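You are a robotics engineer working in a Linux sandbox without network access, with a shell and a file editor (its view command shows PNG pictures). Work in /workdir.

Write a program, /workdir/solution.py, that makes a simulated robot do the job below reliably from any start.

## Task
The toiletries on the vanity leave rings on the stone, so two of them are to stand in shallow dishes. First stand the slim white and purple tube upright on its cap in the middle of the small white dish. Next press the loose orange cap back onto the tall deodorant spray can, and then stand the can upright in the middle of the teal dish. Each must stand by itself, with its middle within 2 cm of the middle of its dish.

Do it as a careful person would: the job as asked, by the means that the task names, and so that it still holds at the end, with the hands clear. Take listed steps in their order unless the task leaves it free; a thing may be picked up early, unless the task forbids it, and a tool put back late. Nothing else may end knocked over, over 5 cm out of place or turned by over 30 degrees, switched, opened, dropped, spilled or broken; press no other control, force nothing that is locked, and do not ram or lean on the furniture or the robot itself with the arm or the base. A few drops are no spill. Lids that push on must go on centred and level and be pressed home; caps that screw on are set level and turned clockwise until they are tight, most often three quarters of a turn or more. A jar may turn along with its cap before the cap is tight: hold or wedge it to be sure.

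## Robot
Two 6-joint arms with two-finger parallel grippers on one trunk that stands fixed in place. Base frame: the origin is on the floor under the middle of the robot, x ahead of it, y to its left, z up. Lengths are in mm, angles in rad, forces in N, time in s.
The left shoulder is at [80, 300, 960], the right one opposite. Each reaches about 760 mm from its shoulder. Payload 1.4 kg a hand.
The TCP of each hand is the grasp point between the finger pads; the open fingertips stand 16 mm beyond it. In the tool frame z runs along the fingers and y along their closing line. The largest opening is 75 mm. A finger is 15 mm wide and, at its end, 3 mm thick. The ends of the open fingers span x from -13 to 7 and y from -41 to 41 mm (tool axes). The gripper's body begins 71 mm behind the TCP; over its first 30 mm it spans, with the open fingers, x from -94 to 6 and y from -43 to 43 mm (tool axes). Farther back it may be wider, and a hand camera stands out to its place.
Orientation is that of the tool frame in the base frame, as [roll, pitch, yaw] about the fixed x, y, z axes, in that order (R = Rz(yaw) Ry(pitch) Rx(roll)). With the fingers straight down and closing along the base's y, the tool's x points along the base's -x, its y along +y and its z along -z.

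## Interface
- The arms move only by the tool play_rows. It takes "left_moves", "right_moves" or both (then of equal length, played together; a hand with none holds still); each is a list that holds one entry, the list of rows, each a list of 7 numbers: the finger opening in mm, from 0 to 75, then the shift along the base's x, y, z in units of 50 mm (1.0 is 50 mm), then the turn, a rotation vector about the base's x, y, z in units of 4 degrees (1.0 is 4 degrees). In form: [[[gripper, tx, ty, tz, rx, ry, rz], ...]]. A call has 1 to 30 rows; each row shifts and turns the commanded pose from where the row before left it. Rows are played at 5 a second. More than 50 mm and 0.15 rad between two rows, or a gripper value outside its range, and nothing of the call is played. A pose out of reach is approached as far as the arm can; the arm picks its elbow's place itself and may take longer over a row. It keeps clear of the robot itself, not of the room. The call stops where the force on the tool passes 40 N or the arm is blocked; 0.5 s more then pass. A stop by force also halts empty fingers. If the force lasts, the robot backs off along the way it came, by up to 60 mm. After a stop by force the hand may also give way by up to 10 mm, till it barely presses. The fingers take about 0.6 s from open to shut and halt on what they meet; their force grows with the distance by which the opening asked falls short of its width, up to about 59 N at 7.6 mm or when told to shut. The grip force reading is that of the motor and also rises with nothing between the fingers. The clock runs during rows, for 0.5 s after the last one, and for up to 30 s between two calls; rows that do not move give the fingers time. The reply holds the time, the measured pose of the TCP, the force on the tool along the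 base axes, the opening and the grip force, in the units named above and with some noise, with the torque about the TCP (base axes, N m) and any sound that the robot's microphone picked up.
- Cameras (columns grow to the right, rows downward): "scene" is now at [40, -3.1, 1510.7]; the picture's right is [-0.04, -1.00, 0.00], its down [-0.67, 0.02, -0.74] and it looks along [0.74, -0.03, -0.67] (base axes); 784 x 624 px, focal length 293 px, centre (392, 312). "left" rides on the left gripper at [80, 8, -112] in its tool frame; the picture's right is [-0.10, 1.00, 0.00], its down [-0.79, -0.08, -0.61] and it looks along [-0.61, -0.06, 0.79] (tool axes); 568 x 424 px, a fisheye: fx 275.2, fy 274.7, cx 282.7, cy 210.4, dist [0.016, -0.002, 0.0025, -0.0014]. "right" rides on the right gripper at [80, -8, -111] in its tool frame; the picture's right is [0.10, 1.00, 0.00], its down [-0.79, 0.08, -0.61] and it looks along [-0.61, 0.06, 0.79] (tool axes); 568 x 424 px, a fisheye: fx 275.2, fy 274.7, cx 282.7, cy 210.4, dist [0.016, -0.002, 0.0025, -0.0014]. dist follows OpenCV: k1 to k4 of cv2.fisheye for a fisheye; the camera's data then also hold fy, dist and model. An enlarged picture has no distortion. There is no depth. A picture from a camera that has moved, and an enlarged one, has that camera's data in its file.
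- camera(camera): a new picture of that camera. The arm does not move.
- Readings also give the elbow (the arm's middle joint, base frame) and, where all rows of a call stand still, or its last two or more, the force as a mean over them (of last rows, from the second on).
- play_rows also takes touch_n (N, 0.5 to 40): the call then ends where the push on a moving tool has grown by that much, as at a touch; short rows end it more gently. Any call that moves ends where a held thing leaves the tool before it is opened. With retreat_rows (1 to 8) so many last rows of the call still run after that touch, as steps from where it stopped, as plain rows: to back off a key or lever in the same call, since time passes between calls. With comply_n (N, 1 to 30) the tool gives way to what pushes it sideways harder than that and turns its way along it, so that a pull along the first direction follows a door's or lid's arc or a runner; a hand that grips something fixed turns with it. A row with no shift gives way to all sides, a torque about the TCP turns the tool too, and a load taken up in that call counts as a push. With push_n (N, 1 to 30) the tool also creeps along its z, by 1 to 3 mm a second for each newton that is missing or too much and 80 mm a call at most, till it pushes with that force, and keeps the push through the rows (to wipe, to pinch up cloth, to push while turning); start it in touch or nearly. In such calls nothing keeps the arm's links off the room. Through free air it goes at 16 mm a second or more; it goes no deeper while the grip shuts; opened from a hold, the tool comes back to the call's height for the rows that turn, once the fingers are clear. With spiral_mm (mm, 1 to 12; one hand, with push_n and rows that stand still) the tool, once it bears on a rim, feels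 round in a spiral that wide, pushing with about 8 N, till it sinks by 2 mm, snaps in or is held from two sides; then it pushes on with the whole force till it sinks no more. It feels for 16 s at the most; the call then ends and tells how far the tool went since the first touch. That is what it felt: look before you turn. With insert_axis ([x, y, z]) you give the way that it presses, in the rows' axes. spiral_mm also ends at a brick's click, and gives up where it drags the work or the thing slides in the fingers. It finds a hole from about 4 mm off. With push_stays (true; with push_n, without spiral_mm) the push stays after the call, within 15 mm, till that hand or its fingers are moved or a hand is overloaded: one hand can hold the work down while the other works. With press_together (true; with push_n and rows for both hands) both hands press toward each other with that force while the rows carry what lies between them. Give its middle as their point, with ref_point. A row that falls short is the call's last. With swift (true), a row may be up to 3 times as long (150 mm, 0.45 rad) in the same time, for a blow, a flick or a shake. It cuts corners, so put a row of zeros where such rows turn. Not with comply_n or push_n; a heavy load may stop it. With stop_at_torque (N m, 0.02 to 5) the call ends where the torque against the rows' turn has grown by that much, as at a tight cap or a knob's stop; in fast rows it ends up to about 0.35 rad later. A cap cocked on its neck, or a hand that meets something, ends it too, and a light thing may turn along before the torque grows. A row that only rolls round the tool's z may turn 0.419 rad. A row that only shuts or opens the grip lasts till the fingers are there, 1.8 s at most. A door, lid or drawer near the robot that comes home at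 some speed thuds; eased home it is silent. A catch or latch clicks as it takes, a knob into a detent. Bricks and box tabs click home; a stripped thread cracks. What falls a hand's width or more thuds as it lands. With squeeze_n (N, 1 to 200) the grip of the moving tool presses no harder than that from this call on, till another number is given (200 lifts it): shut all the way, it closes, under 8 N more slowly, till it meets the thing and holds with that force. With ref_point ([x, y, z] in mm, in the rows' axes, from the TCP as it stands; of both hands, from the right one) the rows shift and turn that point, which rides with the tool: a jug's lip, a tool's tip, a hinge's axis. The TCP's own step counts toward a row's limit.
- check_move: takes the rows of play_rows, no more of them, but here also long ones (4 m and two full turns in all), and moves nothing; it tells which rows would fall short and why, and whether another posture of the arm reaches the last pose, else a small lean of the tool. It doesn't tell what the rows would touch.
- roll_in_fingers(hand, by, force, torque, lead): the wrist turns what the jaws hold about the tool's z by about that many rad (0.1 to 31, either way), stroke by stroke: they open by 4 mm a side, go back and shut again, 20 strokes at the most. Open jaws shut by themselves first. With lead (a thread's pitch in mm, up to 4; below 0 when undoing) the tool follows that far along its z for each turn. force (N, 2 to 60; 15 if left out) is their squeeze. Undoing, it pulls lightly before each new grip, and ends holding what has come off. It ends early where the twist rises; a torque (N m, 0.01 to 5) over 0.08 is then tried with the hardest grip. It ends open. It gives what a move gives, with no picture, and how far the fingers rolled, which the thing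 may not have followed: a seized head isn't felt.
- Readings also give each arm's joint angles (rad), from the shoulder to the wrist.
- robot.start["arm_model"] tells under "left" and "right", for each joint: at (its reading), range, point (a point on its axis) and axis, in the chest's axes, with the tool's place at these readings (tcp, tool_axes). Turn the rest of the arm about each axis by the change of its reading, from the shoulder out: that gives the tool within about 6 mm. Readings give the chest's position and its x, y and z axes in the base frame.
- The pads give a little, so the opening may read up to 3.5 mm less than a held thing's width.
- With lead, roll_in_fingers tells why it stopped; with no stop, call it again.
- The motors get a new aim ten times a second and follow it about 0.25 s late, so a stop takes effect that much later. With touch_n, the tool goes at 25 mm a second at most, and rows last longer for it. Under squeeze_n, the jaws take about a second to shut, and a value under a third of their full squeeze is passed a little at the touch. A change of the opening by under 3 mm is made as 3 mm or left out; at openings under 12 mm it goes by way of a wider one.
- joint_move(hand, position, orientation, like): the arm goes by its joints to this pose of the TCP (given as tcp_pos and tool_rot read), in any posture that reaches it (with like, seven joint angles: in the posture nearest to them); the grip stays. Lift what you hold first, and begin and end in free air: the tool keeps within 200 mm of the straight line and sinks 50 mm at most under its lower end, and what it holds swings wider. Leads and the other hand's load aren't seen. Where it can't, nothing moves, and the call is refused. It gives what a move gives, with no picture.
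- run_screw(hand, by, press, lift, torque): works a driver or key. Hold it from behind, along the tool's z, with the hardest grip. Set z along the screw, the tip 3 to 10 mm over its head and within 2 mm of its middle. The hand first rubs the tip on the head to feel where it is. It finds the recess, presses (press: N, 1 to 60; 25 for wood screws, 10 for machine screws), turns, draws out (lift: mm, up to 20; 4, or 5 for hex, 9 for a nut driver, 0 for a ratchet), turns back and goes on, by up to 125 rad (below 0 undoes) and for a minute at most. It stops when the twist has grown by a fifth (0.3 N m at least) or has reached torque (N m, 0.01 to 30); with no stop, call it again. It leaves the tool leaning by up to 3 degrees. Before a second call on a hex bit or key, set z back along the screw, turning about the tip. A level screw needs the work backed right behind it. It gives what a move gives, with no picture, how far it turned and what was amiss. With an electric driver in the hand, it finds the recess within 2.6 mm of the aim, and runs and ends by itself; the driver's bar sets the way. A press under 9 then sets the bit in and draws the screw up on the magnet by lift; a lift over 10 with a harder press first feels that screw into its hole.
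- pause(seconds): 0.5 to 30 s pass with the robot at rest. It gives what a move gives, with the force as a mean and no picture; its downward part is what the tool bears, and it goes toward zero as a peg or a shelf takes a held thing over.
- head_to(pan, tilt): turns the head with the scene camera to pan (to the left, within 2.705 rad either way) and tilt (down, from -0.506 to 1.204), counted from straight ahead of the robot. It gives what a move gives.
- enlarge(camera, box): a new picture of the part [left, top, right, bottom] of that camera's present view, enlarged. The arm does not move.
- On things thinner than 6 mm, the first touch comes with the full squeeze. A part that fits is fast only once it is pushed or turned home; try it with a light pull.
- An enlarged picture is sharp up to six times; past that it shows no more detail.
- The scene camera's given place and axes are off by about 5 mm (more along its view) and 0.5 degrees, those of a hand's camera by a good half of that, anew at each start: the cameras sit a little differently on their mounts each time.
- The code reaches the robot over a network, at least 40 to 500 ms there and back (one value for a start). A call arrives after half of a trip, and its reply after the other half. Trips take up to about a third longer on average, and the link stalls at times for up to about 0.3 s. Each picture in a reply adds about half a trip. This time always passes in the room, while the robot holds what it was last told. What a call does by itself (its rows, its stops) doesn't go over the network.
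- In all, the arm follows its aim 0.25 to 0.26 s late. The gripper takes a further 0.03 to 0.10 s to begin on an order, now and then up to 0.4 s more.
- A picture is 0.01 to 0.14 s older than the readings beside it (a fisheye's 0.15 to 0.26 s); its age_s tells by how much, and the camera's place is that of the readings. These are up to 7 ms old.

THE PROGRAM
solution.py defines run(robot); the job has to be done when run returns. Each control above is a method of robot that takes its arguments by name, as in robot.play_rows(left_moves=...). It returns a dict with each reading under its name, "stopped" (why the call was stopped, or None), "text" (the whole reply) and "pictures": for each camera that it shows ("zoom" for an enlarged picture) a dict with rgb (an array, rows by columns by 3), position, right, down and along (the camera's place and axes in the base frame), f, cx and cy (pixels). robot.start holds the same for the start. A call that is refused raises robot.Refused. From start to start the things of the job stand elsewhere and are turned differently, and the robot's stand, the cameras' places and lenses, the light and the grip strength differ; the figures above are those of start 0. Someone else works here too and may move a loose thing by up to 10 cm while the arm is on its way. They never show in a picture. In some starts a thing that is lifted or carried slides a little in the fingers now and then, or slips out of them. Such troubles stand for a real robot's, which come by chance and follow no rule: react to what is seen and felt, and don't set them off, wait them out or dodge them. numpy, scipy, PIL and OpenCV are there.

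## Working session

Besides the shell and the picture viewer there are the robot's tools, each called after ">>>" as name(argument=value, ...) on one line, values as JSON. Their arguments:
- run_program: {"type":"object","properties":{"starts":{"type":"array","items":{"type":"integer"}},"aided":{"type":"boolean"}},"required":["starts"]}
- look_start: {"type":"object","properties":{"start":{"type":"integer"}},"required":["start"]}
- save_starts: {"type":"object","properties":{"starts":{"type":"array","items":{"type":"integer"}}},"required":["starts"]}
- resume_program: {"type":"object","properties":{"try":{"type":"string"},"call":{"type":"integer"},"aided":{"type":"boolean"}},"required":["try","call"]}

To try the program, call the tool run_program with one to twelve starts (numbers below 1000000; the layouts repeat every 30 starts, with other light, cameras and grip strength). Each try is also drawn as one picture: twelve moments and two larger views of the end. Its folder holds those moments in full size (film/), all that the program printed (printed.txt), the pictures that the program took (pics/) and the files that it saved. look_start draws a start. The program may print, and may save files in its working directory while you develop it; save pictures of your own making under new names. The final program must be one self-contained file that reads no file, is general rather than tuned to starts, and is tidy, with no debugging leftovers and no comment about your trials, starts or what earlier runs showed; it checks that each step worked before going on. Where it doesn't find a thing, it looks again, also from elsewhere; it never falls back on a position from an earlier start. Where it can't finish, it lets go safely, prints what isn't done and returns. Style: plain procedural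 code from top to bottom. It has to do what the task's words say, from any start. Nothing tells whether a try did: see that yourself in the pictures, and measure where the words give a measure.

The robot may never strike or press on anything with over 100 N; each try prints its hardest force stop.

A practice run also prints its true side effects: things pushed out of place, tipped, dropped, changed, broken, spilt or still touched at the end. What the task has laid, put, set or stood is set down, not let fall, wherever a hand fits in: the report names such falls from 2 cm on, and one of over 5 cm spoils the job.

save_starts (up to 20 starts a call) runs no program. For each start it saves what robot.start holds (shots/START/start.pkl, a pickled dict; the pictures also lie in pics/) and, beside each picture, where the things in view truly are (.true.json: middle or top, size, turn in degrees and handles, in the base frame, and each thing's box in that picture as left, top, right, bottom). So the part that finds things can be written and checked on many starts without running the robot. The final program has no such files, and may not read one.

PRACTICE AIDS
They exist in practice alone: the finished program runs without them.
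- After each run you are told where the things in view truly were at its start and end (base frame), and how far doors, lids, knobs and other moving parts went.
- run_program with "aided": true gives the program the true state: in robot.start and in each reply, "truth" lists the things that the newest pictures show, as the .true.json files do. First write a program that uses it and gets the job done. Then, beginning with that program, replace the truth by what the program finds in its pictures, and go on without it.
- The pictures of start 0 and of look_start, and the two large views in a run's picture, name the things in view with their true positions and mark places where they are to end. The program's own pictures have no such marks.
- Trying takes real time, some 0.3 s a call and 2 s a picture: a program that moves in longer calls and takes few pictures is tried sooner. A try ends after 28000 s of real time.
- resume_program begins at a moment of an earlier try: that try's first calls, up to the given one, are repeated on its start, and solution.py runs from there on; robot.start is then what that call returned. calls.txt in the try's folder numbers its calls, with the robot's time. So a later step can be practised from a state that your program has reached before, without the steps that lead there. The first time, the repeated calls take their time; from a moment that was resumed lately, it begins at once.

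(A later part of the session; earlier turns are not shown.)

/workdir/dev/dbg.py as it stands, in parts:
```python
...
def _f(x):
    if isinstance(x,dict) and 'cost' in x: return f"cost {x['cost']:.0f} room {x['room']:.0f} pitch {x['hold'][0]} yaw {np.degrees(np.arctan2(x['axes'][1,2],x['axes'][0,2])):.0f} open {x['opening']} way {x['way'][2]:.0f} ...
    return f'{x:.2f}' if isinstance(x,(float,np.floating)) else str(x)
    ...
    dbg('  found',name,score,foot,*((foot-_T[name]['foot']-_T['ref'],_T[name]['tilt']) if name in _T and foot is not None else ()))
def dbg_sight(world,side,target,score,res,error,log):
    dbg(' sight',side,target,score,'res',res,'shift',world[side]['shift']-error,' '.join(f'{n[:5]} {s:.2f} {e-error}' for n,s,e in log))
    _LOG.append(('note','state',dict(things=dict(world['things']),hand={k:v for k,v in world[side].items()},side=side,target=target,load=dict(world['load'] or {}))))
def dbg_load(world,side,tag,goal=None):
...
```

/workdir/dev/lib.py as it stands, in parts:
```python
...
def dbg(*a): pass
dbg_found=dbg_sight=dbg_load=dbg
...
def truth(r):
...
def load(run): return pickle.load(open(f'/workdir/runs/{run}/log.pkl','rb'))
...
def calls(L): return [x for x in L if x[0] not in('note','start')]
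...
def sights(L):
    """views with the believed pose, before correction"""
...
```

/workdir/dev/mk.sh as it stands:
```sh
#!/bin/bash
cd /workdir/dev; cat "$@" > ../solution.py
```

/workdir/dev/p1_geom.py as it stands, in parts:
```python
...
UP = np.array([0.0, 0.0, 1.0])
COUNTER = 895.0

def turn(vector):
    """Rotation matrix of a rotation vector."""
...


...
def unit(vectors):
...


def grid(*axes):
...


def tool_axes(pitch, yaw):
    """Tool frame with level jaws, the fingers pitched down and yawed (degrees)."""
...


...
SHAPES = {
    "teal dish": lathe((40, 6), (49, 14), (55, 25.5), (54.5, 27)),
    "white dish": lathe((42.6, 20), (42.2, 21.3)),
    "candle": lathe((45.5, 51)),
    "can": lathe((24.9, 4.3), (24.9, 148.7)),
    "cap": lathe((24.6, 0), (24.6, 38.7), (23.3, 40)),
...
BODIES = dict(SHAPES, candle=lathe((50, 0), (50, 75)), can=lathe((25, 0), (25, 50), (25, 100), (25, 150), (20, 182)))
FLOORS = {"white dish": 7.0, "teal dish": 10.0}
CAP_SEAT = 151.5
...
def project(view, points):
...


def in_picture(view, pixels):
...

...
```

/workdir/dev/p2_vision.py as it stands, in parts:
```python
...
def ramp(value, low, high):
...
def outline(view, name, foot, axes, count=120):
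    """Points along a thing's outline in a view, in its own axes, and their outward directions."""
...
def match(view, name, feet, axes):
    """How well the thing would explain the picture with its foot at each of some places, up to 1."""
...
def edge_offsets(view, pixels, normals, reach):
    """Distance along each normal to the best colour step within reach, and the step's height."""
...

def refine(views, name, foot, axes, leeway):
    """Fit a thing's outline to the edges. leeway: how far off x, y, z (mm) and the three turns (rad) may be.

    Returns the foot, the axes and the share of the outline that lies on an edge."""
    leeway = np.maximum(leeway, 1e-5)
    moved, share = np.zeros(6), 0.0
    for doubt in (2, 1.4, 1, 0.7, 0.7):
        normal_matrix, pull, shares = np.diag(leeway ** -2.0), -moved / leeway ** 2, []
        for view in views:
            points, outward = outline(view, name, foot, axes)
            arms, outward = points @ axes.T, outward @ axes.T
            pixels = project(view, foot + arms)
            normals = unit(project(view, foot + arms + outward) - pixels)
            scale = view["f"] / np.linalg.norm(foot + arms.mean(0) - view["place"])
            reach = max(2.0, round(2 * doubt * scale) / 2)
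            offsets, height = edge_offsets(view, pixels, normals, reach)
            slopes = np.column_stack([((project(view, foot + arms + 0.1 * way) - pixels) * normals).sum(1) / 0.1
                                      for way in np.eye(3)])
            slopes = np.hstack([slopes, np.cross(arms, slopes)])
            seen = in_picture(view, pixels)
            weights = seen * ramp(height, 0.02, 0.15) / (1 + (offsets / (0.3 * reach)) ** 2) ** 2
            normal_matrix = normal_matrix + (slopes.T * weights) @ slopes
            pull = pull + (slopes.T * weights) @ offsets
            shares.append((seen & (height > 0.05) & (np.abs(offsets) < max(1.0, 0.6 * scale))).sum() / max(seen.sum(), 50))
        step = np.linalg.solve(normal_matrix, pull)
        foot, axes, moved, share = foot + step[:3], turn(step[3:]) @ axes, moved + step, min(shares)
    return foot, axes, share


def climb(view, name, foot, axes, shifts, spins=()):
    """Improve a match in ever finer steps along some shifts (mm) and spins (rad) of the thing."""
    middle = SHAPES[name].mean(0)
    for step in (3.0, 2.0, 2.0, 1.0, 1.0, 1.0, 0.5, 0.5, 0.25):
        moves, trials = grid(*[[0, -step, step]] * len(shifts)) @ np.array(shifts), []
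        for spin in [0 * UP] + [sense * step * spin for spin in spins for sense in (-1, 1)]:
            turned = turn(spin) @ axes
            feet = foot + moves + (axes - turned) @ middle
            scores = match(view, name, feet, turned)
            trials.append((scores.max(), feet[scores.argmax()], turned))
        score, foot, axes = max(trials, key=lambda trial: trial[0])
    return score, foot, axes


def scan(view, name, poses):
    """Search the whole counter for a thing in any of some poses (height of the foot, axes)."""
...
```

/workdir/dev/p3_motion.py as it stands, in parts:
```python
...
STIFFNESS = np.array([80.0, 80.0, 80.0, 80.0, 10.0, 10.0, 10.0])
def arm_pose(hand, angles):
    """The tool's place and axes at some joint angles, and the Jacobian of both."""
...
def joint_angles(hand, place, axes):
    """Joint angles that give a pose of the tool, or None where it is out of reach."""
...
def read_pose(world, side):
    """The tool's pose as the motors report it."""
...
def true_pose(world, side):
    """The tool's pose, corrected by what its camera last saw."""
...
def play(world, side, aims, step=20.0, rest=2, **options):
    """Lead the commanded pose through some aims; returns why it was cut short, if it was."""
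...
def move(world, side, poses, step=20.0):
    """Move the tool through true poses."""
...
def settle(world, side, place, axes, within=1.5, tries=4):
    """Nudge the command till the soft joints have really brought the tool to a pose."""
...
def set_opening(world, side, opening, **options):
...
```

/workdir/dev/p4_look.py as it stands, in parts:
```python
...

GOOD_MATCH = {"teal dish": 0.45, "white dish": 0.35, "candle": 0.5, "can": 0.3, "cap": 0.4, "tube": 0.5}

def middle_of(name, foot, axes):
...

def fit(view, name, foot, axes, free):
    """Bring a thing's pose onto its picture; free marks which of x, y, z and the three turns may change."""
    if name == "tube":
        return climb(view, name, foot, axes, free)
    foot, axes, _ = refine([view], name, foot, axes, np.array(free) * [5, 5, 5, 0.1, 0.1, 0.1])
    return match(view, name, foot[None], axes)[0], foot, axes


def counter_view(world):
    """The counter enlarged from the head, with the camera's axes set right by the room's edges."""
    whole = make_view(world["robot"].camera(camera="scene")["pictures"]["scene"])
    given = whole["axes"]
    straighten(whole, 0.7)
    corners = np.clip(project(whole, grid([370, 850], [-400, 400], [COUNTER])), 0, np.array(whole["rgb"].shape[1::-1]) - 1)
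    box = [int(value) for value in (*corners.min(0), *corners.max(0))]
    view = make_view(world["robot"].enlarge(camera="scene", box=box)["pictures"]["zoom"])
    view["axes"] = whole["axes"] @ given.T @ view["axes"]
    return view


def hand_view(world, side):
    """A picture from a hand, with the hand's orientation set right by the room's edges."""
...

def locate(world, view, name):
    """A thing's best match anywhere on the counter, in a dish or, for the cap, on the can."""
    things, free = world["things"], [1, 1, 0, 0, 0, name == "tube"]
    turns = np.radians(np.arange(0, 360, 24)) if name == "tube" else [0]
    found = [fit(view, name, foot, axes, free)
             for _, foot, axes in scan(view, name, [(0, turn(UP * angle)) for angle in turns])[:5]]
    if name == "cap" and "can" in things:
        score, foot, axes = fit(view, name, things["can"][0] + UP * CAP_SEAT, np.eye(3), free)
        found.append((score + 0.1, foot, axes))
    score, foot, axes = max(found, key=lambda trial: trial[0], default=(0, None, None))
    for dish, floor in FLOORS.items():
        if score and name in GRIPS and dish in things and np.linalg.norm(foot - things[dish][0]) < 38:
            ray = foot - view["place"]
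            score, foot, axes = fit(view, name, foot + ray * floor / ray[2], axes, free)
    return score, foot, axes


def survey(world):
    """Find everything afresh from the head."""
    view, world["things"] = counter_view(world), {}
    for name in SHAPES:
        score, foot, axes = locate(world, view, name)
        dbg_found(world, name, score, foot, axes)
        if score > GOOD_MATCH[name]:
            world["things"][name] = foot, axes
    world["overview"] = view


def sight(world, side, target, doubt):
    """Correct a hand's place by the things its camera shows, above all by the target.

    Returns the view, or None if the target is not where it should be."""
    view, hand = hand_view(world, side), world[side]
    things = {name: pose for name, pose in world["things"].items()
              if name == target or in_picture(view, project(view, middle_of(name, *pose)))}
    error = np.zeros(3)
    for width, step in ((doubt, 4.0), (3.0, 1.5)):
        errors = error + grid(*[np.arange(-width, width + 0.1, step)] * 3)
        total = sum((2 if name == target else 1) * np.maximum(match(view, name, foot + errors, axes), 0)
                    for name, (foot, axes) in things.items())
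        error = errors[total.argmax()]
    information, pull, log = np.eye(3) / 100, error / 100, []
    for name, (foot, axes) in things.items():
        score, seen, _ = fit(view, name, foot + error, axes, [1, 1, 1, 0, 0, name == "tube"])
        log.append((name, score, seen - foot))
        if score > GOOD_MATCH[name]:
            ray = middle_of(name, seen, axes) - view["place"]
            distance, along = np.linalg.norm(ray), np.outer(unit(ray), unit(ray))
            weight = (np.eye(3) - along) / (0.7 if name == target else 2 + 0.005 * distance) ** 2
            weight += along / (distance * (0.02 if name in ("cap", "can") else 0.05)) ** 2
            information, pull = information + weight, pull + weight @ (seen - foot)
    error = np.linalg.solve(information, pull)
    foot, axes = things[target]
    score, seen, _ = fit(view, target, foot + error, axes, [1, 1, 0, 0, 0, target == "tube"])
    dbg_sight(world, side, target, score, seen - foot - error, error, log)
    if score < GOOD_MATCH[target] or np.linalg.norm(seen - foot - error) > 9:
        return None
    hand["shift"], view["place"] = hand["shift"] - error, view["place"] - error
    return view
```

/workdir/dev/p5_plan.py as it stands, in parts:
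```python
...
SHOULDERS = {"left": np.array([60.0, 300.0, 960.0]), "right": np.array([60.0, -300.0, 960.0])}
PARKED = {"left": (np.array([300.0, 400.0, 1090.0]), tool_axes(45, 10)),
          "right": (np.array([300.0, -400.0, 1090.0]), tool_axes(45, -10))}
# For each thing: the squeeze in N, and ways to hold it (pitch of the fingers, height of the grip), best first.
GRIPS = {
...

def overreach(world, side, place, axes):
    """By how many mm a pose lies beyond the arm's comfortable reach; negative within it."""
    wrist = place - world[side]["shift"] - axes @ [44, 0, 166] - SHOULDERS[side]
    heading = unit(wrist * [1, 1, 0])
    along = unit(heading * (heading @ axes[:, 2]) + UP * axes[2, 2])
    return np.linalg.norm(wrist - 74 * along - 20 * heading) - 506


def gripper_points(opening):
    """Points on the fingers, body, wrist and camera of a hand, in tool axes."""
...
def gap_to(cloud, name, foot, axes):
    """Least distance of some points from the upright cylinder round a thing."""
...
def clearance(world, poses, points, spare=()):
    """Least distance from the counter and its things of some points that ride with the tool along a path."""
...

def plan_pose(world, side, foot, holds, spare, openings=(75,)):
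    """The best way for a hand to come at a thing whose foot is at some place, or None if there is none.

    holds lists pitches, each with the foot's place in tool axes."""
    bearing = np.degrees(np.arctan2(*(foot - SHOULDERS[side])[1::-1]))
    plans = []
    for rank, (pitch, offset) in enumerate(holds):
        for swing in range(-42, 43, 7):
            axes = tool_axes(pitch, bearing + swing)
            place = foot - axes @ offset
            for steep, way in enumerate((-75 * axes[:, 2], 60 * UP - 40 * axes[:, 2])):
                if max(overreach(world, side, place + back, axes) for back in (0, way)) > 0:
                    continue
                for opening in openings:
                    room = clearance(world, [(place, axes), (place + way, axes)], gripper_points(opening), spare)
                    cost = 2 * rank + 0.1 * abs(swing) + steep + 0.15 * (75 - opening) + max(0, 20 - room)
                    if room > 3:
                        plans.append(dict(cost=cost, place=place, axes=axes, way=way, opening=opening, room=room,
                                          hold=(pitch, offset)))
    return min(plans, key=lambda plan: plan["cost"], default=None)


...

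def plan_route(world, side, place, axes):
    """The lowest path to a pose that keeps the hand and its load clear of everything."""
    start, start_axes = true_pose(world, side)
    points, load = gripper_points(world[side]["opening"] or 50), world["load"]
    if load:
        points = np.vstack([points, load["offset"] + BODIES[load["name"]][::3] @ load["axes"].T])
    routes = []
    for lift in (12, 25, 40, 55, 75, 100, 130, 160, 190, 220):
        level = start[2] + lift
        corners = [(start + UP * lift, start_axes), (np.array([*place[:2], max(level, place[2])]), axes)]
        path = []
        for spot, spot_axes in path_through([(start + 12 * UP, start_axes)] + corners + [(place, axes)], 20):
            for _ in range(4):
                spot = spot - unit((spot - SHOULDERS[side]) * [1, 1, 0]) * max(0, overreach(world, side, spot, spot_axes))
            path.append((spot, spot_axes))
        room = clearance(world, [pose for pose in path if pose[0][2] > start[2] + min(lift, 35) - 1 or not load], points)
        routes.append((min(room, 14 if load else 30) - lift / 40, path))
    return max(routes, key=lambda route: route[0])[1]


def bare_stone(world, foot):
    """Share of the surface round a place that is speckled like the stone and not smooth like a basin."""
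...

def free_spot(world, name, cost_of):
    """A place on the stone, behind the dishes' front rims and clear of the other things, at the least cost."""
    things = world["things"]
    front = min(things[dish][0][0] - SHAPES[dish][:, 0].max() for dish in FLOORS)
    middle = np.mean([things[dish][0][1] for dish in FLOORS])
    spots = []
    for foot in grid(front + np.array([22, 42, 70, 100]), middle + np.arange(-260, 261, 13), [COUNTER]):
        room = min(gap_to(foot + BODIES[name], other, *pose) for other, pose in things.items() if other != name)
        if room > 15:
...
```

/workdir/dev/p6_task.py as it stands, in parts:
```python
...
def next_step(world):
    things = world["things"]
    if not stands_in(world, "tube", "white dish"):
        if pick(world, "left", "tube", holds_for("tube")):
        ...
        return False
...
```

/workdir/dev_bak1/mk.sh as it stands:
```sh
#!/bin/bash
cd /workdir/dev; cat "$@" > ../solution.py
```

```bash
cd /workdir/dev; python - <<'E'
s=open('p2_vision.py').read()
a=s.index('def refine('); b=s.index('def climb(')
s=s[:a]+'''def refine(view, name, foot, axes, shifts):
    """Fit a thing's outline to the edges close by, moving it only along some shifts."""
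    moved = np.zeros(len(shifts))
    for doubt in (2, 1.4, 1, 0.7, 0.7):
        points, outward = outline(view, name, foot, axes)
        points, outward = foot + points @ axes.T, outward @ axes.T
        pixels = project(view, points)
        normals = unit(project(view, points + outward) - pixels)
        reach = max(2.0, round(2 * doubt * view["f"] / np.linalg.norm(points.mean(0) - view["place"])) / 2)
        offsets, height = edge_offsets(view, pixels, normals, reach)
        slopes = np.array([((project(view, points + 0.1 * way) - pixels) * normals).sum(1) / 0.1 for way in shifts])
        weighted = slopes * in_picture(view, pixels) * ramp(height, 0.02, 0.15) / (1 + (offsets / (0.3 * reach)) ** 2) ** 2
        step = np.linalg.solve(weighted @ slopes.T + np.eye(len(shifts)) / 9, weighted @ offsets - moved / 9)
        foot, moved = foot + step @ shifts, moved + step
    return foot


'''+s[b:]
s=s.replace('@ np.array(shifts), []','@ shifts, []')
open('p2_vision.py','w').write(s)

s=open('p4_look.py').read()
a=s.index('def fit('); b=s.index('def counter_view(')
s=s[:a]+'''def fit(view, name, foot, axes, shifts=None, spins=()):
    """Bring a thing's pose onto its picture, moving it along some shifts or else freely."""
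    if shifts is None:
        ray = unit(middle_of(name, foot, axes) - view["place"])
        across = unit(np.cross(ray, UP))
        shifts = np.array([across, np.cross(ray, across), 2.5 * ray])
    if name == "tube":
        return climb(view, name, foot, axes, shifts, [0.04 * axes[:, 2], *spins])
    score, foot, axes = climb(view, name, foot, axes, shifts, spins)
    return score, refine(view, name, foot, axes, shifts), axes


'''+s[b:]
s=s.replace('''    things, free = world["things"], [1, 1, 0, 0, 0, name == "tube"]
''','''    things = world["things"]
''').replace('axes, free)','axes, LEVEL)').replace('np.eye(3), free)','np.eye(3), LEVEL)')
s=s.replace('fit(view, name, foot + error, axes, [1, 1, 1, 0, 0, name == "tube"])','fit(view, name, foot + error, axes)')
s=s.replace('[1, 1, 0, 0, 0, target == "tube"]','LEVEL')
open('p4_look.py','w').write(s)
s=open('p1_geom.py').read()
s=s.replace('COUNTER = 895.0','LEVEL = np.eye(3)[:2]\nCOUNTER = 895.0')
open('p1_geom.py','w').write(s)
E
cat > t22.py <<'E'
from lib import *
import lib
def ds(world,side,target,score,res,error,log):
    print(' ',side[0],target,round(score,2),'res',res,'shift',world[side]['shift']-error,' '.join(f'{n[:5]} {s:.2f} {e-error}' for n,s,e in log))
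lib.dbg_sight=ds
for run in sys.argv[1:]:
    L=load(run); H={s:dict(doubt=4.5,twist=np.eye(3),shift=np.zeros(3)) for s in('left','right')}
    S={n:(w,side,target) for n,w,side,target,T in sights(L)}; rep=L[0][2]
    for n,(k,a,r) in enumerate(calls(L),1):
        if k=='play_rows': rep=r
        if k=='camera' and a['camera']!='scene':
            if n in S:
                w,side,target=S[n]; w[side]=H[side]; print(n,end=''); t=time.time(); sight(w,side,target,20); 
            else: hand_view(dict(H,reply=rep,robot=type('R',(),{'camera':lambda self,camera,P=r:P})()),a['camera'])
E
time python t22.py 013_start5 013_start0 013_start11
```

```text
9  l tube 0.73 res [ 0.3 -0.2 -0. ] shift [4.7 2.9 3. ] teal  0.66 [0.1 3.1 0.5] white 0.83 [ 0.9 -1.1 -0.5] candl 0.71 [-6.7  4.9  0.7] can 0.52 [ 2.9 -6.4  2.4] cap 0.98 [-3.6 -1.7  1. ] tube 0.73 [ 2.7 -1.3 -1.1]
12  l tube 0.64 res [ 1.3 -0.5  0. ] shift [4.2 4.2 2.7] teal  0.59 [  7.9 -26.1  -3. ] white 0.85 [-0.7  0.7  1. ] candl 0.68 [-18.2  10.5   1.1] cap 0.99 [-1.2 -1.2 -1.3] tube 0.64 [ 4.  -1.9 -0.7]
14  l tube 0.65 res [-6.5  3.   0. ] shift [-3.   8.6  0.1] teal  0.48 [ -1.2 -20.   -1.3] white 0.57 [ 2.9  2.8 -0.3] candl 0.19 [ 8.6 -6.6 -0.9] tube 0.65 [-6.2  3.  -0.5]
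21  l white dish 0.58 res [-0.1 -0.7  0. ] shift [4.2 1.3 0.6] teal  0.63 [ 4.6 -7.  -2. ] white 0.60 [ 0.3 -0.3 -0.1] candl 0.96 [-16.    3.2  -0.1] can 0.64 [-0.5  4.9  0.1]
40  l cap 0.9 res [-0.3  0.   0. ] shift [4.2 5.2 5.2] white 0.46 [ 1.7 -0.1  1. ] candl 0.96 [-11.9   9.4   1.1] cap 0.98 [-0.5  0.1  0.1] tube 0.83 [-0.9  1.6  2.2]
43  l cap 0.87 res [ 0.7  0.1 -0. ] shift [4.7 4.1 4.4] white 0.37 [  9.2 -26.3  -5.9] candl 0.52 [ 16.5 -15.5  -2.7] cap 0.94 [ 1.2  0.  -0.2] tube 0.83 [-1.   3.2  1.6]
45  l cap 0.92 res [-0.1  0.  -0. ] shift [3.4 4.3 3.2] candl 0.23 [ 18.3 -19.5   2.9] cap 0.93 [-0.2  0.  -0. ]
51  l cap 0.88 res [-0.  -0.1 -0. ] shift [5.  2.6 4.3] white 0.30 [ 3.2 -1.8 -0.8] candl 0.95 [-17.3  12.7   2. ] cap 0.97 [ 0.1 -0.1 -0. ] tube 0.84 [-1.4  2.9  1.5]
54  l cap 0.85 res [ 1.1 -0.7 -0. ] shift [6.1 2.4 4.2] white 0.35 [  8.5 -26.   -7.1] candl 0.54 [ 17.3 -19.3  -2.8] cap 0.94 [ 2.  -0.  -0.2] tube 0.82 [ 1.2 -0.9  1.1]
56  l cap 0.92 res [-0.1 -0.2 -0. ] shift [3.4 2.4 3. ] candl 0.19 [ 17.7 -21.8   8.2] cap 0.92 [-0.2  0.  -0. ]
62  l cap 0.9 res [-0.4 -0.2  0. ] shift [2.9 4.2 5.3] white 0.33 [0.7 1.5 1.4] candl 0.95 [-11.5  11.9   2.2] cap 0.97 [-1.1  0.   0.3] tube 0.84 [-0.2  1.3  2. ]
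65  l cap 0.89 res [-0.7 -0.8 -0. ] shift [2.4 5.3 4.4] white 0.31 [  1.9 -17.4  -5. ] candl 0.51 [ 19.2 -12.2  -1.8] cap 0.94 [-1.6  0.2  0.2] tube 0.82 [-1.9  6.5  2. ]
67  l cap 0.93 res [-0.1  0.  -0. ] shift [3.5 4.3 3.2] candl 0.22 [-1.6  0.2  0.7] cap 0.93 [-0.2  0.  -0. ]
95  r cap 0.92 res [-0.3 -1.   0. ] shift [-2.6  6.2 11. ] white 0.31 [-14.5  -1.   11.6] candl 0.57 [24.5  7.3 -3.7] cap 0.95 [-2.5 -2.3  1.3] tube 0.72 [-0.1 -0.3  0.5]
98  r cap 0.75 res [-0.7 -1.  -0. ] shift [-5.2  7.5 10.3] white 0.54 [-11.1   1.1   5.3] candl 0.53 [ 3.1  7.2 -1.3] cap 0.79 [-1.3 -1.5  0.3] tube 0.63 [-1.8 -0.6  0.2]
100  r cap 0.92 res [-0.3 -0.1  0. ] shift [-3.   8.9  8.2] candl 0.24 [25.   4.3  1.6] cap 0.92 [-0.1 -0.1  0. ]
9  l tube 0.78 res [ 1.   0.5 -0. ] shift [ -2.8 -11.2   1.6] white 0.73 [ 3.5 -0.6 -1.9] candl 0.99 [-7.3 -0.9  0.6] can 0.57 [-4.3  0.9 -1.1] cap 0.89 [ 1.2  2.2 -0.4] tube 0.79 [ 4.2  1.9 -1.3]
12  l tube 0.76 res [0.8 0.5 0. ] shift [ -3.9 -10.7   2.6] white 0.73 [ 2.4 -1.3 -0.6] candl 0.79 [-5.2 -1.5 -0.8] can 0.56 [ 1.9 -3.7 -4. ] cap 0.84 [ 2.6  2.2 -1.1] tube 0.76 [0.1 0.2 0.2]
14  l tube 0.65 res [-0.2 -0.3 -0. ] shift [ -7.2 -12.3   2.6] white 0.72 [-0.5 -3.1 -0.2] candl 0.13 [ 7.2 -4.3 -0.7] can 0.74 [ 0.4 -0.9  1.3] cap 0.79 [ 7.6  6.9 -2.4] tube 0.65 [-0.8 -0.2  0. ]
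19  l white dish 0.62 res [0.5 0.  0. ] shift [-0.8 -8.   1.9] teal  0.65 [ 0.6 -6.6 -0.1] white 0.63 [ 0.8 -0.3 -0.3] candl 0.99 [-5.9  1.  -2.1] can 0.18 [ 0.9 -3.7 -3.4]
37  l tube 0.68 res [ 0.8 -0.7  0. ] shift [ 0.7 -6.  -1.8] teal  0.66 [ 2.6 -3.1 -6.1] white 0.11 [-29.7  17.3  -3.2] candl 0.99 [-4.5  3.1 -4.8] can 0.28 [-5.1  6.3 -5.1] cap 0.97 [ 4.3  4.1 -7.1] tube 0.69 [-1.8  0.8  1.3]
40  l tube 0.67 res [-0.  0.  0.] shift [ 2.6 -6.6 -2.3] teal  0.60 [ 1.2  1.6 -6. ] white 0.14 [-7.2 11.5  3.3] candl 0.87 [-2.4  3.3 -6.1] can 0.29 [-3.4  1.3 -7.2] cap 0.92 [ 5.9  4.5 -6.8] tube 0.70 [-2.5  1.1  1.2]
42  l tube 0.4 res [-0.2  7.8  0. ] shift [-5.   4.6  3.2] teal  0.60 [  6.4 -11.5  -1.6] white 0.10 [-22.4   8.9  -3.9] candl 0.05 [0.8 6.8 0.1] can 0.22 [-7.   9.2  2.2] tube 0.49 [-9.8 13.7  7.1]
9  l tube 0.72 res [ 0.8 -0.8  0. ] shift [2.2 1.5 8.5] teal  0.63 [  7.6 -13.4  -2.9] white 0.89 [ 4.2 -5.4 -1.1] candl 0.96 [-4.2  1.2  0.5] can 0.44 [ 2.8 -4.6 -3.8] cap 0.94 [ 2.4 -1.3 -0.5] tube 0.72 [-6.8  1.7  2.6]
12  l tube 0.71 res [-1.2  0.3 -0. ] shift [0.4 2.6 8.3] teal  0.59 [  7.5 -17.6  -1.5] white 0.81 [ 0.7 -3.   0.5] candl 0.74 [25.8 -3.  -2.7] can 0.38 [ 6.1 -8.3 -1.5] cap 0.87 [ 1.2 -0.4 -0.2] tube 0.71 [-3.2  0.7  0.5]
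14  l tube 0.56 res [ 0.2 -0.  -0. ] shift [-2.5  3.3  8.4] teal  0.44 [ 11.4 -22.2  -1.2] white 0.84 [ 1.3 -6.3  0.5] candl 0.16 [14.8 -8.   0.9] can 0.24 [ 8.2 -2.   9.9] cap 0.75 [2.7 0.5 0.2] tube 0.56 [ 0.3  0.  -0. ]
21  l white dish 0.64 res [-0.1  0.1  0. ] shift [0.5 1.6 7.2] teal  0.63 [ 1.1 -3.6  0.2] white 0.66 [-0.5  0.2  0.3] candl 0.98 [-8.2  1.5  0.3] can 0.18 [-9.6  5.   4.6] cap 0.74 [ 3.3  2.4 -1.9]
38  l tube 0.53 res [ 5.3 -3.2  0. ] shift [3.4 3.9 5.7] teal  0.66 [ 4.4 -1.8 -3.3] white 0.09 [-3.5  0.7 -6.7] candl 1.00 [-7.1  5.7 -0.3] can 0.32 [-3.6  5.2 -1.2] cap 0.96 [ 2.3  3.6 -1.7] tube 0.55 [15.7 -8.8 -5.3]
41  l tube 0.6 res [-5.3  1.8 -0. ] shift [3.6 1.  3.1] teal  0.62 [ 6.7 -8.2 -6.1] white 0.16 [-14.8  -0.8   5.6] candl 0.76 [-7.9  1.9 -3.7] can 0.30 [-0.3  0.1 -3.2] cap 0.97 [ 4.7  1.2 -4.6] tube 0.66 [-15.2   7.2   3.1]
43  l tube 0.57 res [-5.3  3.2 -0. ] shift [7.  0.  1.6] teal  0.59 [ 15.2 -18.8  -6.1] white 0.03 [-11.4   1.4  -5.7] candl 0.03 [-9.   2.3  3.5] can 0.28 [ 11.2 -11.7  -4.7] tube 0.59 [-7.3  3.6 -0.4]
real	0m13.729s
user	0m13.315s
sys	0m0.946s
```

```bash
cd /workdir/dev; python - <<'E'
s=open('p4_look.py').read()
a=s.index('def locate(')
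s=s[:a]+'''def locate(world, view, name):
    """A thing's best match anywhere on the counter, in a dish or, for the cap, on the can."""
    things = world["things"]
    turns = np.radians(np.arange(0, 360, 24)) if name == "tube" else [0]
    found = [fit(view, name, foot, axes, LEVEL)
             for _, foot, axes in scan(view, name, [(0, turn(UP * angle)) for angle in turns])[:5]]
    if name == "white dish" and "candle" in things:
        to_candle = unit(middle_of("candle", *things["candle"]) - view["place"])
        found = [trial for trial in found if np.linalg.norm(np.cross(middle_of(name, *trial[1:]) - view["place"], to_candle)) > 35]
    if name == "cap" and "can" in things:
        score, foot, axes = fit(view, name, things["can"][0] + UP * CAP_SEAT, np.eye(3), LEVEL)
        found.append((score + 0.1, foot, axes))
    score, foot, axes = max(found, key=lambda trial: trial[0], default=(0, None, None))
    for dish, floor in FLOORS.items():
        if score and name in GRIPS and dish in things and np.linalg.norm(foot - things[dish][0]) < 38:
            ray = foot - view["place"]
            score, foot, axes = fit(view, name, foot + ray * floor / ray[2], axes, LEVEL)
    return score, foot, axes


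def find_in(world, view, names):
    """Note where a view shows some things; returns the names of those that it does not show."""
    missing = []
    for name in names:
        score, foot, axes = locate(world, view, name)
        dbg_found(world, name, score, foot, axes)
        if score > GOOD_MATCH[name]:
            world["things"][name] = foot, axes
        else:
            missing.append(name)
    return missing


def sight(world, side, target, doubt):
    """Correct a hand's place, doubtful by some mm, by the things its camera shows, above all by the target.

    Returns the view, or None if the target is not where it should be."""
    view, hand = hand_view(world, side), world[side]
    things = {name: pose for name, pose in world["things"].items()
              if name == target or in_picture(view, project(view, middle_of(name, *pose)))}
    error = np.zeros(3)
    for width, step in ((doubt, 4.0), (3.0, 1.5)):
        errors = error + grid(*[np.arange(-width, width + 0.1, step)] * 3)
        total = -0.2 * np.linalg.norm(errors, axis=1) / (doubt + 10)
        for name, (foot, axes) in things.items():
            total += (2 if name == target else 1) * np.maximum(match(view, name, foot + errors, axes), 0)
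        error = errors[total.argmax()]
    information, pull, errors, log = np.eye(3) / (0.6 * doubt) ** 2, np.zeros(3), {}, []
    for name, (foot, axes) in things.items():
        score, seen, _ = fit(view, name, foot + error, axes)
        log.append((name, score, seen - foot))
        if score > GOOD_MATCH[name]:
            ray, errors[name] = middle_of(name, seen, axes) - view["place"], seen - foot
            distance, along = np.linalg.norm(ray), np.outer(unit(ray), unit(ray))
            weight = (np.eye(3) - along) / (0.7 if name == target else 2 + 0.005 * distance) ** 2
            weight += along / (distance * (0.015 if name in ("cap", "can") else 0.06)) ** 2
            information, pull = information + weight, pull + weight @ errors[name]
    error = np.linalg.solve(information, pull)
    dbg_sight(world, side, target, error, log)
    if target and (target not in errors or np.linalg.norm(errors[target] - error) > 22):
        return None
    hand["shift"], view["place"] = hand["shift"] - error, view["place"] - error
    return view


'''
s=s.replace('GOOD_MATCH = {"teal dish": 0.45, "white dish": 0.35, "candle": 0.5, "can": 0.3, "cap": 0.4, "tube": 0.5}',
'GOOD_MATCH = {"teal dish": 0.4, "candle": 0.6, "white dish": 0.4, "can": 0.38, "cap": 0.4, "tube": 0.5}')
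open('p4_look.py','w').write(s)

s=open('p5_plan.py').read()
s=s.replace('''    wrist = place - world[side]["shift"] - axes @ [44, 0, 166] - SHOULDERS[side]
''','''    axes = axes @ world[side]["twist"].T
    wrist = place - world[side]["shift"] - axes @ [44, 0, 166] - SHOULDERS[side]
''')
a=s.index('def plan_pose('); b=s.index('def plan_route(')
s=s[:a]+'''def plan_pose(world, side, foot, pitch, offset, spare, openings, rise=0):
    """The best way for a hand to come at a thing whose foot is at some place, or None if there is none.

    offset is the foot's place in tool axes; the hand has to be able to rise from there."""
    bearing = np.degrees(np.arctan2(*(foot - SHOULDERS[side])[1::-1]))
    best = None
    for swing in sorted(range(-42, 43, 7), key=abs):
        axes = tool_axes(pitch, bearing + swing)
        place = foot - axes @ offset
        for steep, way in enumerate((-75 * axes[:, 2], 60 * UP - 40 * axes[:, 2])):
            for opening in openings:
                cost = 0.1 * abs(swing) + steep + 0.15 * (openings[0] - opening)
                if best and cost >= best["cost"] or any(
                        overreach(world, side, place + back, axes) > 0 for back in (0, way, rise * UP)):
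                    continue
                room = clearance(world, [(place, axes), (place + way, axes)], gripper_points(opening), spare)
                cost += max(0, 20 - room)
                if room > 3 and not (best and cost >= best["cost"]):
                    best = dict(cost=cost, place=place, axes=axes, way=way, opening=opening, room=room, pitch=pitch)
    return best


def is_capped(world):
    things = world["things"]
    return "cap" in things and "can" in things and np.linalg.norm(things["cap"][0] - things["can"][0] - CAP_SEAT * UP) < 14


def parts_of(world, name):
    return ["can", "cap"] if name == "can" and is_capped(world) else [name]


def plan_placing(world, side, name, pitch, offset, goal, support):
    spare = parts_of(world, name) + ["can"] * (support == "can")
    return plan_pose(world, side, goal, pitch, offset, spare, OPENINGS[name][-1:], HOVER[support] + 6)


def plan_transfer(world, name, start, goal, support):
    """The best hand and grip to take a thing at one place and set it down at another, or None."""
    options = []
    for side in SHOULDERS:
        for rank, (pitch, height) in enumerate(GRIPS[name]):
            offset = -height * UP @ tool_axes(pitch, 0)
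            placing = plan_placing(world, side, name, pitch, offset, goal, support)
            taking = placing and plan_pose(world, side, start, pitch, offset, parts_of(world, name), OPENINGS[name])
            if taking:
                stretch = sum(np.linalg.norm(foot - SHOULDERS[side]) for foot in (start, goal))
                options.append(dict(taking, side=side, cost=taking["cost"] + placing["cost"] + 3 * rank + 0.02 * stretch))
    return min(options, key=lambda option: option["cost"], default=None)


'''+s[b:]
a=s.index('# For each thing: the squeeze'); b=s.index('def overreach')
s=s[:a]+'''# Ways to hold each thing (pitch of the fingers, height of the grip), best first.
GRIPS = {
    "tube": [(38, 42), (44, 50), (32, 48), (26, 58), (20, 68)],
    "cap": [(38, 26), (44, 25), (34, 29), (52, 24)],
    "can": [(30, 125), (40, 128), (20, 125), (12, 125)],
}
SQUEEZES = {"tube": 10, "cap": 10, "can": 25}
OPENINGS = {"tube": (75, 56), "cap": (75,), "can": (75,)}
HOVER = {None: 14, "white dish": 30, "teal dish": 32, "can": 44}


'''+s[b:]
a=s.index('def free_spot(')
s=s[:a]+'''def plan_stopover(world, name, near, cost_from):
    """A clear place on the stone that a thing can be brought to and where it serves better, with the transfer there."""
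    things = world["things"]
    front = min(things[dish][0][0] - SHAPES[dish][:, 0].max() for dish in FLOORS)
    middle = np.mean([things[dish][0][1] for dish in FLOORS])
    spots, options = [], []
    for foot in grid(front + np.array([22, 42, 70, 100, 130, 160]), middle + np.arange(-260, 261, 13), [COUNTER]):
        room = min(gap_to(foot + BODIES[name], other, *pose) for other, pose in things.items() if other not in parts_of(world, name))
        if room > 15 and np.linalg.norm(foot - things[name][0]) > 30:
            spots.append((0.03 * np.linalg.norm(foot - near) + 0.3 * max(0, 35 - room) + 50 * (1 - bare_stone(world, foot)), foot))
    for cost, foot in sorted(spots, key=lambda spot: spot[0]):
        onward = cost_from(foot) if cost < 25 and len(options) < 12 else None
        transfer = onward is not None and plan_transfer(world, name, things[name][0], foot, None)
        if transfer:
            options.append((cost + onward + transfer["cost"], foot, transfer))
    return min(options, key=lambda option: option[0], default=(0, None, None))[1:]


'''
open('p5_plan.py','w').write(s)
E
cat > p6_task.py <<'E'
# ---------------------------------------------------------------- handling

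FINGERTIP = np.array([3.0, 0.0, 16.0])


def travel(world, side, place, axes):
    return move(world, side, plan_route(world, side, place, axes), 22.0)


def back_away(world, side, way):
    place, axes = true_pose(world, side)
    move(world, side, [(place + way, axes)], 12.0)


def park(world):
    for side, parked in PARKED.items():
        for _ in range(2):
            if np.linalg.norm(true_pose(world, side)[0] - parked[0]) > 50:
                travel(world, side, *parked)


def pick(world, name, plan):
    """Take hold of a standing thing; False if it was not where it was seen or the grip came up empty."""
    (foot, axes), side, place, tool = world["things"][name], plan["side"], plan["place"], plan["axes"]
    dbg('pick', name, side, plan)
    world[side]["opening"] = plan["opening"]
    if travel(world, side, place + plan["way"] + 20 * UP, tool) or not sight(world, side, name, 28):
        return False
    move(world, side, [(place + plan["way"] * 0.7, tool)], 12.0)
    settle(world, side, place + plan["way"] * 0.7, tool, 2.5)
    if not sight(world, side, name, 8):
        return False
    now = true_pose(world, side)[0]
    if play(world, side, [(world[side]["aim"][0] + place - now, world[side]["aim"][1])], 10.0) or not sight(world, side, name, 4):
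        back_away(world, side, plan["way"])
        return False
    settle(world, side, place, tool, 2.0, 3)
    set_opening(world, side, 0, squeeze_n=SQUEEZES[name])
    gap = set_opening(world, side, 0)
    place, tool = true_pose(world, side)
    if not 0.5 < gap / (2 * BODIES[name][:, 1].max()) < 1.5:
        set_opening(world, side, plan["opening"])
        back_away(world, side, plan["way"])
        return False
    offset = (foot - place) @ tool * [1, 0, 1]
    world["load"] = dict(name=name, side=side, pitch=plan["pitch"], offset=offset, axes=tool.T @ axes, gap=gap, origin=foot)
    for part in parts_of(world, name):
        del world["things"][part]
    dbg_load(world, side, 'held')
    return True


def check_load(world, view):
    """Measure in a picture where the load now sits in the fingers."""
    load = world["load"]
    name = load["name"]
    place, tool = true_pose(world, load["side"])
    foot, axes = place + tool @ load["offset"], tool @ load["axes"]
    feet = foot + grid([0], [0], np.arange(-44, 9, 2.0))
    trials = [(match(view, name, feet, turned), turned)
              for turned in [turn(UP * angle) @ axes for angle in (np.radians(np.arange(-60, 61, 15)) if name == "tube" else [0])]]
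    scores, axes = max(trials, key=lambda trial: trial[0].max())
    score, seen, axes = fit(view, name, feet[scores.argmax()], axes, UP[None] if name == "tube" else None)
    dbg('load seen', name, score, seen - foot)
    if score > GOOD_MATCH[name]:
        load["offset"], load["axes"] = (seen - place) @ tool, tool.T @ axes
    return score > GOOD_MATCH[name]


def lower(world, side, over, most):
    """Sink over a place in small steps till the hand no longer follows, because its load or its tips have come to rest."""
    hand, heights = world[side], [read_pose(world, side)[0][2]]
    while len(heights) * 3 < most and not (len(heights) > 2 and heights[-3] - heights[-1] < 2.2):
        drift = np.clip(0.5 * (over - true_pose(world, side)[0]), -1, 1) * [1, 1, 0]
        if play(world, side, [(hand["aim"][0] + drift - 3 * UP, hand["aim"][1])], rest=1):
            break
        heights.append(read_pose(world, side)[0][2])
    dbg('lower', -np.diff(heights))


def let_go(world, way):
    load = world["load"]
    place, tool = true_pose(world, load["side"])
    dbg_load(world, load["side"], 'down')
    set_opening(world, load["side"], OPENINGS[load["name"]][-1])
    world["things"][load["name"]] = place + tool @ load["offset"], tool @ load["axes"]
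    world["load"] = None
    back_away(world, load["side"], way)


def put(world, foot, support):
    """Carry the load to a place on the counter, or on a support, and set it down there."""
    load = world["load"]
    side, rise = load["side"], HOVER[support] * UP
    plan = plan_placing(world, side, load["name"], load["pitch"], load["offset"], foot, support)
    dbg('put', support, side, plan)
    tool = plan["axes"]
    stopped = travel(world, side, plan["place"] + rise, tool)
    dbg_load(world, side, 'carried ' + str(stopped))
    if stopped:
        hand_view(world, side)
        counter_view(world)
        dbg_load(world, side, 'after stop')
        return None
    view = sight(world, side, support, 20 if support else 8)
    if not view:
        return None
    check_load(world, view)
    place = foot - tool @ load["offset"]
    settle(world, side, place + rise, tool, 1.5)
    dbg_load(world, side, 'above', foot)
    play(world, side, [(world[side]["aim"][0] - rise + 8 * UP, world[side]["aim"][1])], 6.0)
    lower(world, side, place, 36)
    dbg('contact', true_pose(world, side)[0] - place)
    let_go(world, plan["way"])
    return True


def plan_press(world, can_foot):
    """The hand and pose that can press hardest on the cap of a can at some place, or None."""
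    top, options = can_foot + (CAP_SEAT + 39.5) * UP, []
    for side in SHOULDERS:
        for pitch in range(55, 20, -5):
            plan = plan_pose(world, side, top + 25 * UP, pitch, FINGERTIP, ["cap", "can"], (12,))
            if plan:
                options.append(dict(plan, side=side, cost=plan["cost"] + 0.5 * (55 - pitch)))
    return min(options, key=lambda option: option["cost"], default=None)


def press_cap(world, plan):
    """Press the loose cap home with the fingertips, leaning into it a little more each step till it snaps."""
    side, tool = plan["side"], plan["axes"]
    hand = world[side]
    dbg('press', side, plan)
    hand["opening"] = plan["opening"]
    world["things"]["cap"] = world["things"]["can"][0] + CAP_SEAT * UP, np.eye(3)
    if travel(world, side, plan["place"], tool) or not sight(world, side, "cap", 20):
        return
    settle(world, side, plan["place"] - 8 * UP, tool, 1.5)
    if not sight(world, side, "cap", 4):
        return
    settle(world, side, plan["place"] - 12 * UP, tool, 1.5)
    lower(world, side, plan["place"], 36)
    dbg('contact', true_pose(world, side)[0] - plan["place"] + 25 * UP)
    (place, axes), aims = read_pose(world, side), [hand["aim"]]
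    bias = joint_angles(hand, *hand["aim"]) - joint_angles(hand, place, axes)
    for force in np.arange(3, 36, 2.5):
        now, now_axes = read_pose(world, side)
        wanted = joint_angles(hand, np.array([*place[:2], now[2]]), axes)
        bias += 0.5 * (wanted - joint_angles(hand, now, now_axes))
        lean = arm_pose(hand, wanted)[2].T @ np.concatenate([-UP, np.cross(axes @ FINGERTIP, -UP)]) * force / 1000 / STIFFNESS
        if world["snapped"] or np.abs(lean + bias).max() > 0.44 or np.linalg.norm((now - place) * [1, 1, 0.5]) > 12:
            break
        aims.append(arm_pose(hand, wanted + bias + lean)[:2])
        if play(world, side, aims[-1:], 15.0):
            break
    dbg('pressed', force, world['snapped'], world['reply'].get(side + '_mean force'), read_pose(world, side)[0] - place)
    world["presses"] += 1
    if hand["aim"] is aims[-1]:
        play(world, side, aims[-2::-1], 25.0)
    back_away(world, side, 35 * UP)


# ---------------------------------------------------------------- the job

def survey(world):
    """Find everything afresh; returns the names of the things that are needed but not to be seen."""
    world["overview"], world["things"] = counter_view(world), {}
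    return [name for name in find_in(world, world["overview"], GOOD_MATCH) if name != "candle"]


def stands_in(world, name, dish):
    return np.linalg.norm((world["things"][name][0] - world["things"][dish][0])[:2]) < 13


def bring(world, name, support):
    """Bring a thing onto its support, or to a stopover if no hand reaches both."""
    start = world["things"][name][0]
    goal = world["things"][support][0] + FLOORS.get(support, CAP_SEAT) * UP
    transfer = plan_transfer(world, name, start, goal, support)
    if not transfer:
        def cost_from(foot):
            return (plan_transfer(world, name, foot, goal, support) or {}).get("cost")
        goal, transfer = plan_stopover(world, name, (start + goal) / 2, cost_from)
        support = None
        dbg('stopover', goal - world["things"]["white dish"][0] if transfer else None)
    if not transfer:
        return False
    return put(world, goal, support) if pick(world, name, transfer) else True


def draw_can_nearer(world):
    def cost_from(foot):
        return (plan_press(world, foot) or {}).get("cost")
    goal, transfer = plan_stopover(world, "can", world["things"]["teal dish"][0] - [60, 0, 0], cost_from)
    dbg('can spot', goal - world["things"]["white dish"][0] if transfer else None)
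    if not transfer:
        return False
    return put(world, goal, None) if pick(world, "can", transfer) else True


def next_step(world):
    things = world["things"]
    if not stands_in(world, "tube", "white dish"):
        return bring(world, "tube", "white dish")
    if not is_capped(world):
        world["snapped"] = False
        done = bring(world, "cap", "can") if plan_press(world, things["can"][0]) else False
        return draw_can_nearer(world) if done is False else done
    if not world["snapped"]:
        plan = plan_press(world, things["can"][0])
        if not plan or world["presses"] == 1:
            world["presses"] += 1
            return draw_can_nearer(world)
        press_cap(world, plan)
        return True
    if not stands_in(world, "can", "teal dish"):
        return bring(world, "can", "teal dish")
    return "done"


def run(robot):
    world = dict(robot=robot, reply=robot.start, things={}, load=None, snapped=False, presses=0)
    for side, parked in PARKED.items():
        place, axes = read_pose(world, side)
        world[side] = dict(aim=(place, axes), shift=np.zeros(3), twist=np.eye(3), opening=75, doubt=4.5,
                           model=robot.start["arm_model"][side], chest=np.array(robot.start["chest position"]))
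        move(world, side, [(place + [-20, 0, 115], axes), parked], 35.0)
        hand_view(world, side)
    robot.head_to(pan=0, tilt=0.8)
    for _ in range(12):
        missing = survey(world)
        if missing:
            print("missing", missing)
            return
        result = next_step(world)
        if result in (None, False, "done"):
            print("result", result)
            return
        park(world)
E
python - <<'E'
s=open('/workdir/dev/dbg.py').read()
s=s.replace("pitch {x['hold'][0]}","pitch {x['pitch']}")
s=s.replace("def dbg_sight(world,side,target,score,res,error,log):\n    dbg(' sight',side,target,score,'res',res,'shift',","def dbg_sight(world,side,target,error,log):\n    dbg(' sight',side,target,'shift',")
open('/workdir/dev/dbg.py','w').write(s)
s=open('/workdir/dev/t22.py').read()
s=s.replace("target,score,res,error,log","target,error,log").replace("round(score,2),'res',res,","")
open('/workdir/dev/t22.py','w').write(s)
E
cat > t23.py <<'E'
from lib import *
import json
for n in range(30):
    st=pickle.load(open(f'/workdir/shots/{n}/start.pkl','rb')); j=json.load(open(glob.glob(f'/workdir/shots/{n}/pics/*scene*.true.json')[0]))
    T=truth({'truth':j['things']}); w=dict(things={k:(t['foot'],np.eye(3)) for k,t in T.items()},load=None)
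    W=T['white dish']['foot']; w['things'].setdefault('candle',(W+[190,28,0],np.eye(3)))
    if len(w['things'])<6: print(n,'hidden'); continue
    for s in SHOULDERS: w[s]=dict(shift=np.zeros(3),twist=np.eye(3),opening=75)
    import lib; lib.bare_stone=lambda w,f: float(-290+45<f[1]-W[1]<275-45)
    f=lambda p: p and f"{p['side'][0]} p{p['pitch']} c{p['cost']:.0f} r{p['room']:.0f}"
    th=w['things']; t=time.time(); out=[f(plan_transfer(w,'tube',th['tube'][0],W+7*UP,'white dish'))]; th['tube']=W+7*UP,np.eye(3)
    for k in range(2):
        seat=th['can'][0]+CAP_SEAT*UP; pp=plan_press(w,th['can'][0]); tr=pp and plan_transfer(w,'cap',th['cap'][0],seat,'can')
        if pp and not tr:
            g,tr=plan_stopover(w,'cap',(th['cap'][0]+seat)/2,lambda ft:(plan_transfer(w,'cap',ft,seat,'can') or {}).get('cost'))
            if tr: out.append(f'relay {(g-W)[:2].round()} {f(tr)}'); tr=plan_transfer(w,'cap',g,seat,'can')
        if tr: out+=['cap '+f(tr),'press '+f(pp)]; th['cap']=seat,np.eye(3); break
        g,tr=plan_stopover(w,'can',th['teal dish'][0]-[60,0,0],lambda ft:(plan_press(w,ft) or {}).get('cost'))
        if not tr: out.append('STUCK'); break
        out.append(f'can-> {(g-W)[:2].round()} {f(tr)}'); th['can']=g,np.eye(3)
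    out.append('can '+str(f(plan_transfer(w,'can',th['can'][0],th['teal dish'][0]+10*UP,'teal dish'))))
    print(n,' | '.join(map(str,out)),round(time.time()-t,1))
E
python t23.py
```

```text
0 l p44 c28 r21 | can-> [ -23. -234.] r p30 c22 r58 | relay [-23. 130.] l p38 c23 r19 | cap r p38 c24 r19 | press r p45 c5 r186 | can r p30 c20 r84 6.3
1 l p44 c24 r24 | relay [ 25. 130.] l p38 c22 r19 | cap r p38 c27 r19 | press r p40 c8 r166 | can r p30 c20 r67 3.5
2 l p44 c23 r23 | can-> [ -23. -234.] r p30 c20 r67 | relay [-23. 117.] l p38 c21 r19 | cap r p38 c22 r19 | press r p55 c0 r187 | can r p30 c17 r84 6.0
3 l p44 c27 r26 | can-> [ -23. -234.] r p30 c21 r67 | relay [-23. 130.] l p38 c23 r19 | cap r p38 c23 r19 | press r p50 c2 r186 | can r p30 c19 r84 4.7
4 l p44 c28 r22 | can-> [ -23. -234.] r p30 c21 r67 | relay [-23. 130.] l p38 c23 r19 | cap r p38 c23 r19 | press r p50 c2 r186 | can r p30 c19 r84 4.9
5 l p44 c25 r30 | relay [ -3. 117.] l p38 c22 r19 | cap r p38 c24 r19 | press r p55 c0 r187 | can r p30 c17 r84 4.5
6 l p44 c21 r24 | relay [-23. 130.] l p38 c21 r19 | cap r p34 c34 r16 | press r p35 c10 r146 | can r p30 c21 r67 3.0
7 l p44 c23 r42 | cap r p34 c32 r16 | press r p50 c2 r185 | can r p30 c17 r84 0.1
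8 l p44 c28 r20 | can-> [ -23. -234.] r p30 c20 r36 | cap r p34 c32 r16 | press r p55 c0 r187 | can r p30 c17 r84 1.9
9 l p44 c23 r42 | can-> [ -23. -234.] r p30 c22 r62 | relay [-23. 130.] l p38 c23 r19 | cap r p38 c23 r19 | press r p50 c2 r186 | can r p30 c19 r84 4.8
10 l p44 c24 r42 | relay [-23. 104.] l p38 c25 r19 | cap r p34 c37 r13 | press r p45 c5 r186 | can r p30 c22 r84 2.5
11 l p44 c25 r42 | can-> [ -23. -234.] r p12 c33 r28 | relay [-23. 104.] l p38 c25 r19 | cap r p34 c38 r13 | press r p40 c8 r186 | can r p30 c22 r84 3.0
12 l p44 c23 r40 | relay [-23. 130.] l p38 c23 r19 | cap r p38 c26 r19 | press r p40 c8 r186 | can r p30 c22 r84 4.2
13 l p44 c38 r11 | can-> [ -23. -234.] r p30 c21 r67 | relay [-23. 130.] l p38 c23 r19 | cap r p38 c23 r19 | press r p50 c2 r186 | can r p30 c19 r84 5.3
14 l p44 c24 r40 | can-> [ -23. -234.] r p30 c22 r67 | relay [-23. 130.] l p38 c23 r19 | cap r p38 c23 r19 | press r p50 c2 r186 | can r p30 c19 r84 4.1
15 l p44 c25 r23 | can-> [ -23. -234.] r p30 c22 r67 | relay [-23. 130.] l p38 c23 r19 | cap r p38 c24 r19 | press r p45 c5 r186 | can r p30 c20 r84 7.0
16 l p44 c31 r19 | can-> [ -23. -234.] r p30 c22 r67 | relay [-23. 130.] l p38 c23 r19 | cap r p38 c23 r19 | press r p50 c2 r186 | can r p30 c19 r84 5.1
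17 r p44 c25 r26 | cap r p34 c34 r16 | press r p40 c8 r132 | can r p30 c20 r67 0.3
18 l p44 c22 r26 | relay [ 25. 117.] l p38 c22 r19 | cap r p34 c36 r16 | press r p35 c10 r139 | can r p30 c21 r67 2.7
19 l p44 c27 r29 | can-> [ -23. -234.] r p30 c22 r67 | relay [-23. 117.] l p38 c24 r19 | cap r p38 c22 r19 | press r p50 c2 r185 | can r p30 c19 r84 5.3
20 l p44 c32 r15 | can-> [ -23. -234.] r p30 c20 r67 | cap r p34 c32 r16 | press r p55 c0 r187 | can r p30 c17 r84 2.0
21 l p44 c27 r24 | can-> [ -23. -234.] r p30 c22 r71 | relay [-23. 117.] l p38 c25 r19 | cap r p38 c25 r19 | press r p45 c5 r186 | can r p30 c21 r84 5.7
22 l p44 c31 r19 | relay [-23. 130.] l p38 c23 r19 | cap r p38 c23 r19 | press r p50 c2 r186 | can r p30 c19 r84 3.5
23 l p44 c22 r36 | can-> [ -23. -234.] r p30 c20 r44 | relay [-23. 117.] l p38 c21 r19 | cap r p38 c22 r19 | press r p55 c0 r187 | can r p30 c17 r84 5.9
24 l p44 c23 r36 | can-> [ -23. -234.] r p20 c28 r45 | relay [-23. 130.] l p38 c23 r19 | cap r p38 c23 r19 | press r p50 c2 r186 | can r p30 c19 r84 4.0
25 l p44 c20 r26 | cap r p34 c36 r16 | press r p40 c8 r169 | can r p30 c19 r67 0.1
26 r p44 c27 r24 | can-> [ -23. -234.] r p30 c21 r67 | relay [-23. 130.] l p38 c23 r19 | cap r p38 c23 r19 | press r p50 c2 r186 | can r p30 c19 r84 5.0
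27 l p44 c24 r21 | relay [-23. 130.] l p38 c23 r19 | cap r p38 c24 r19 | press r p45 c5 r186 | can r p30 c20 r84 5.5
28 l p44 c25 r24 | can-> [ -23. -234.] r p30 c22 r36 | relay [-23. 117.] l p38 c24 r19 | cap r p38 c22 r19 | press r p50 c2 r185 | can r p30 c19 r84 4.3
29 l p44 c24 r38 | relay [-23. 130.] l p38 c23 r19 | cap r p38 c25 r19 | press r p40 c8 r182 | can r p30 c21 r83 3.4
```

```bash
cd /workdir/dev; ./mk.sh p[1-6]_*.py dbg.py
```

```text
(no output)
```

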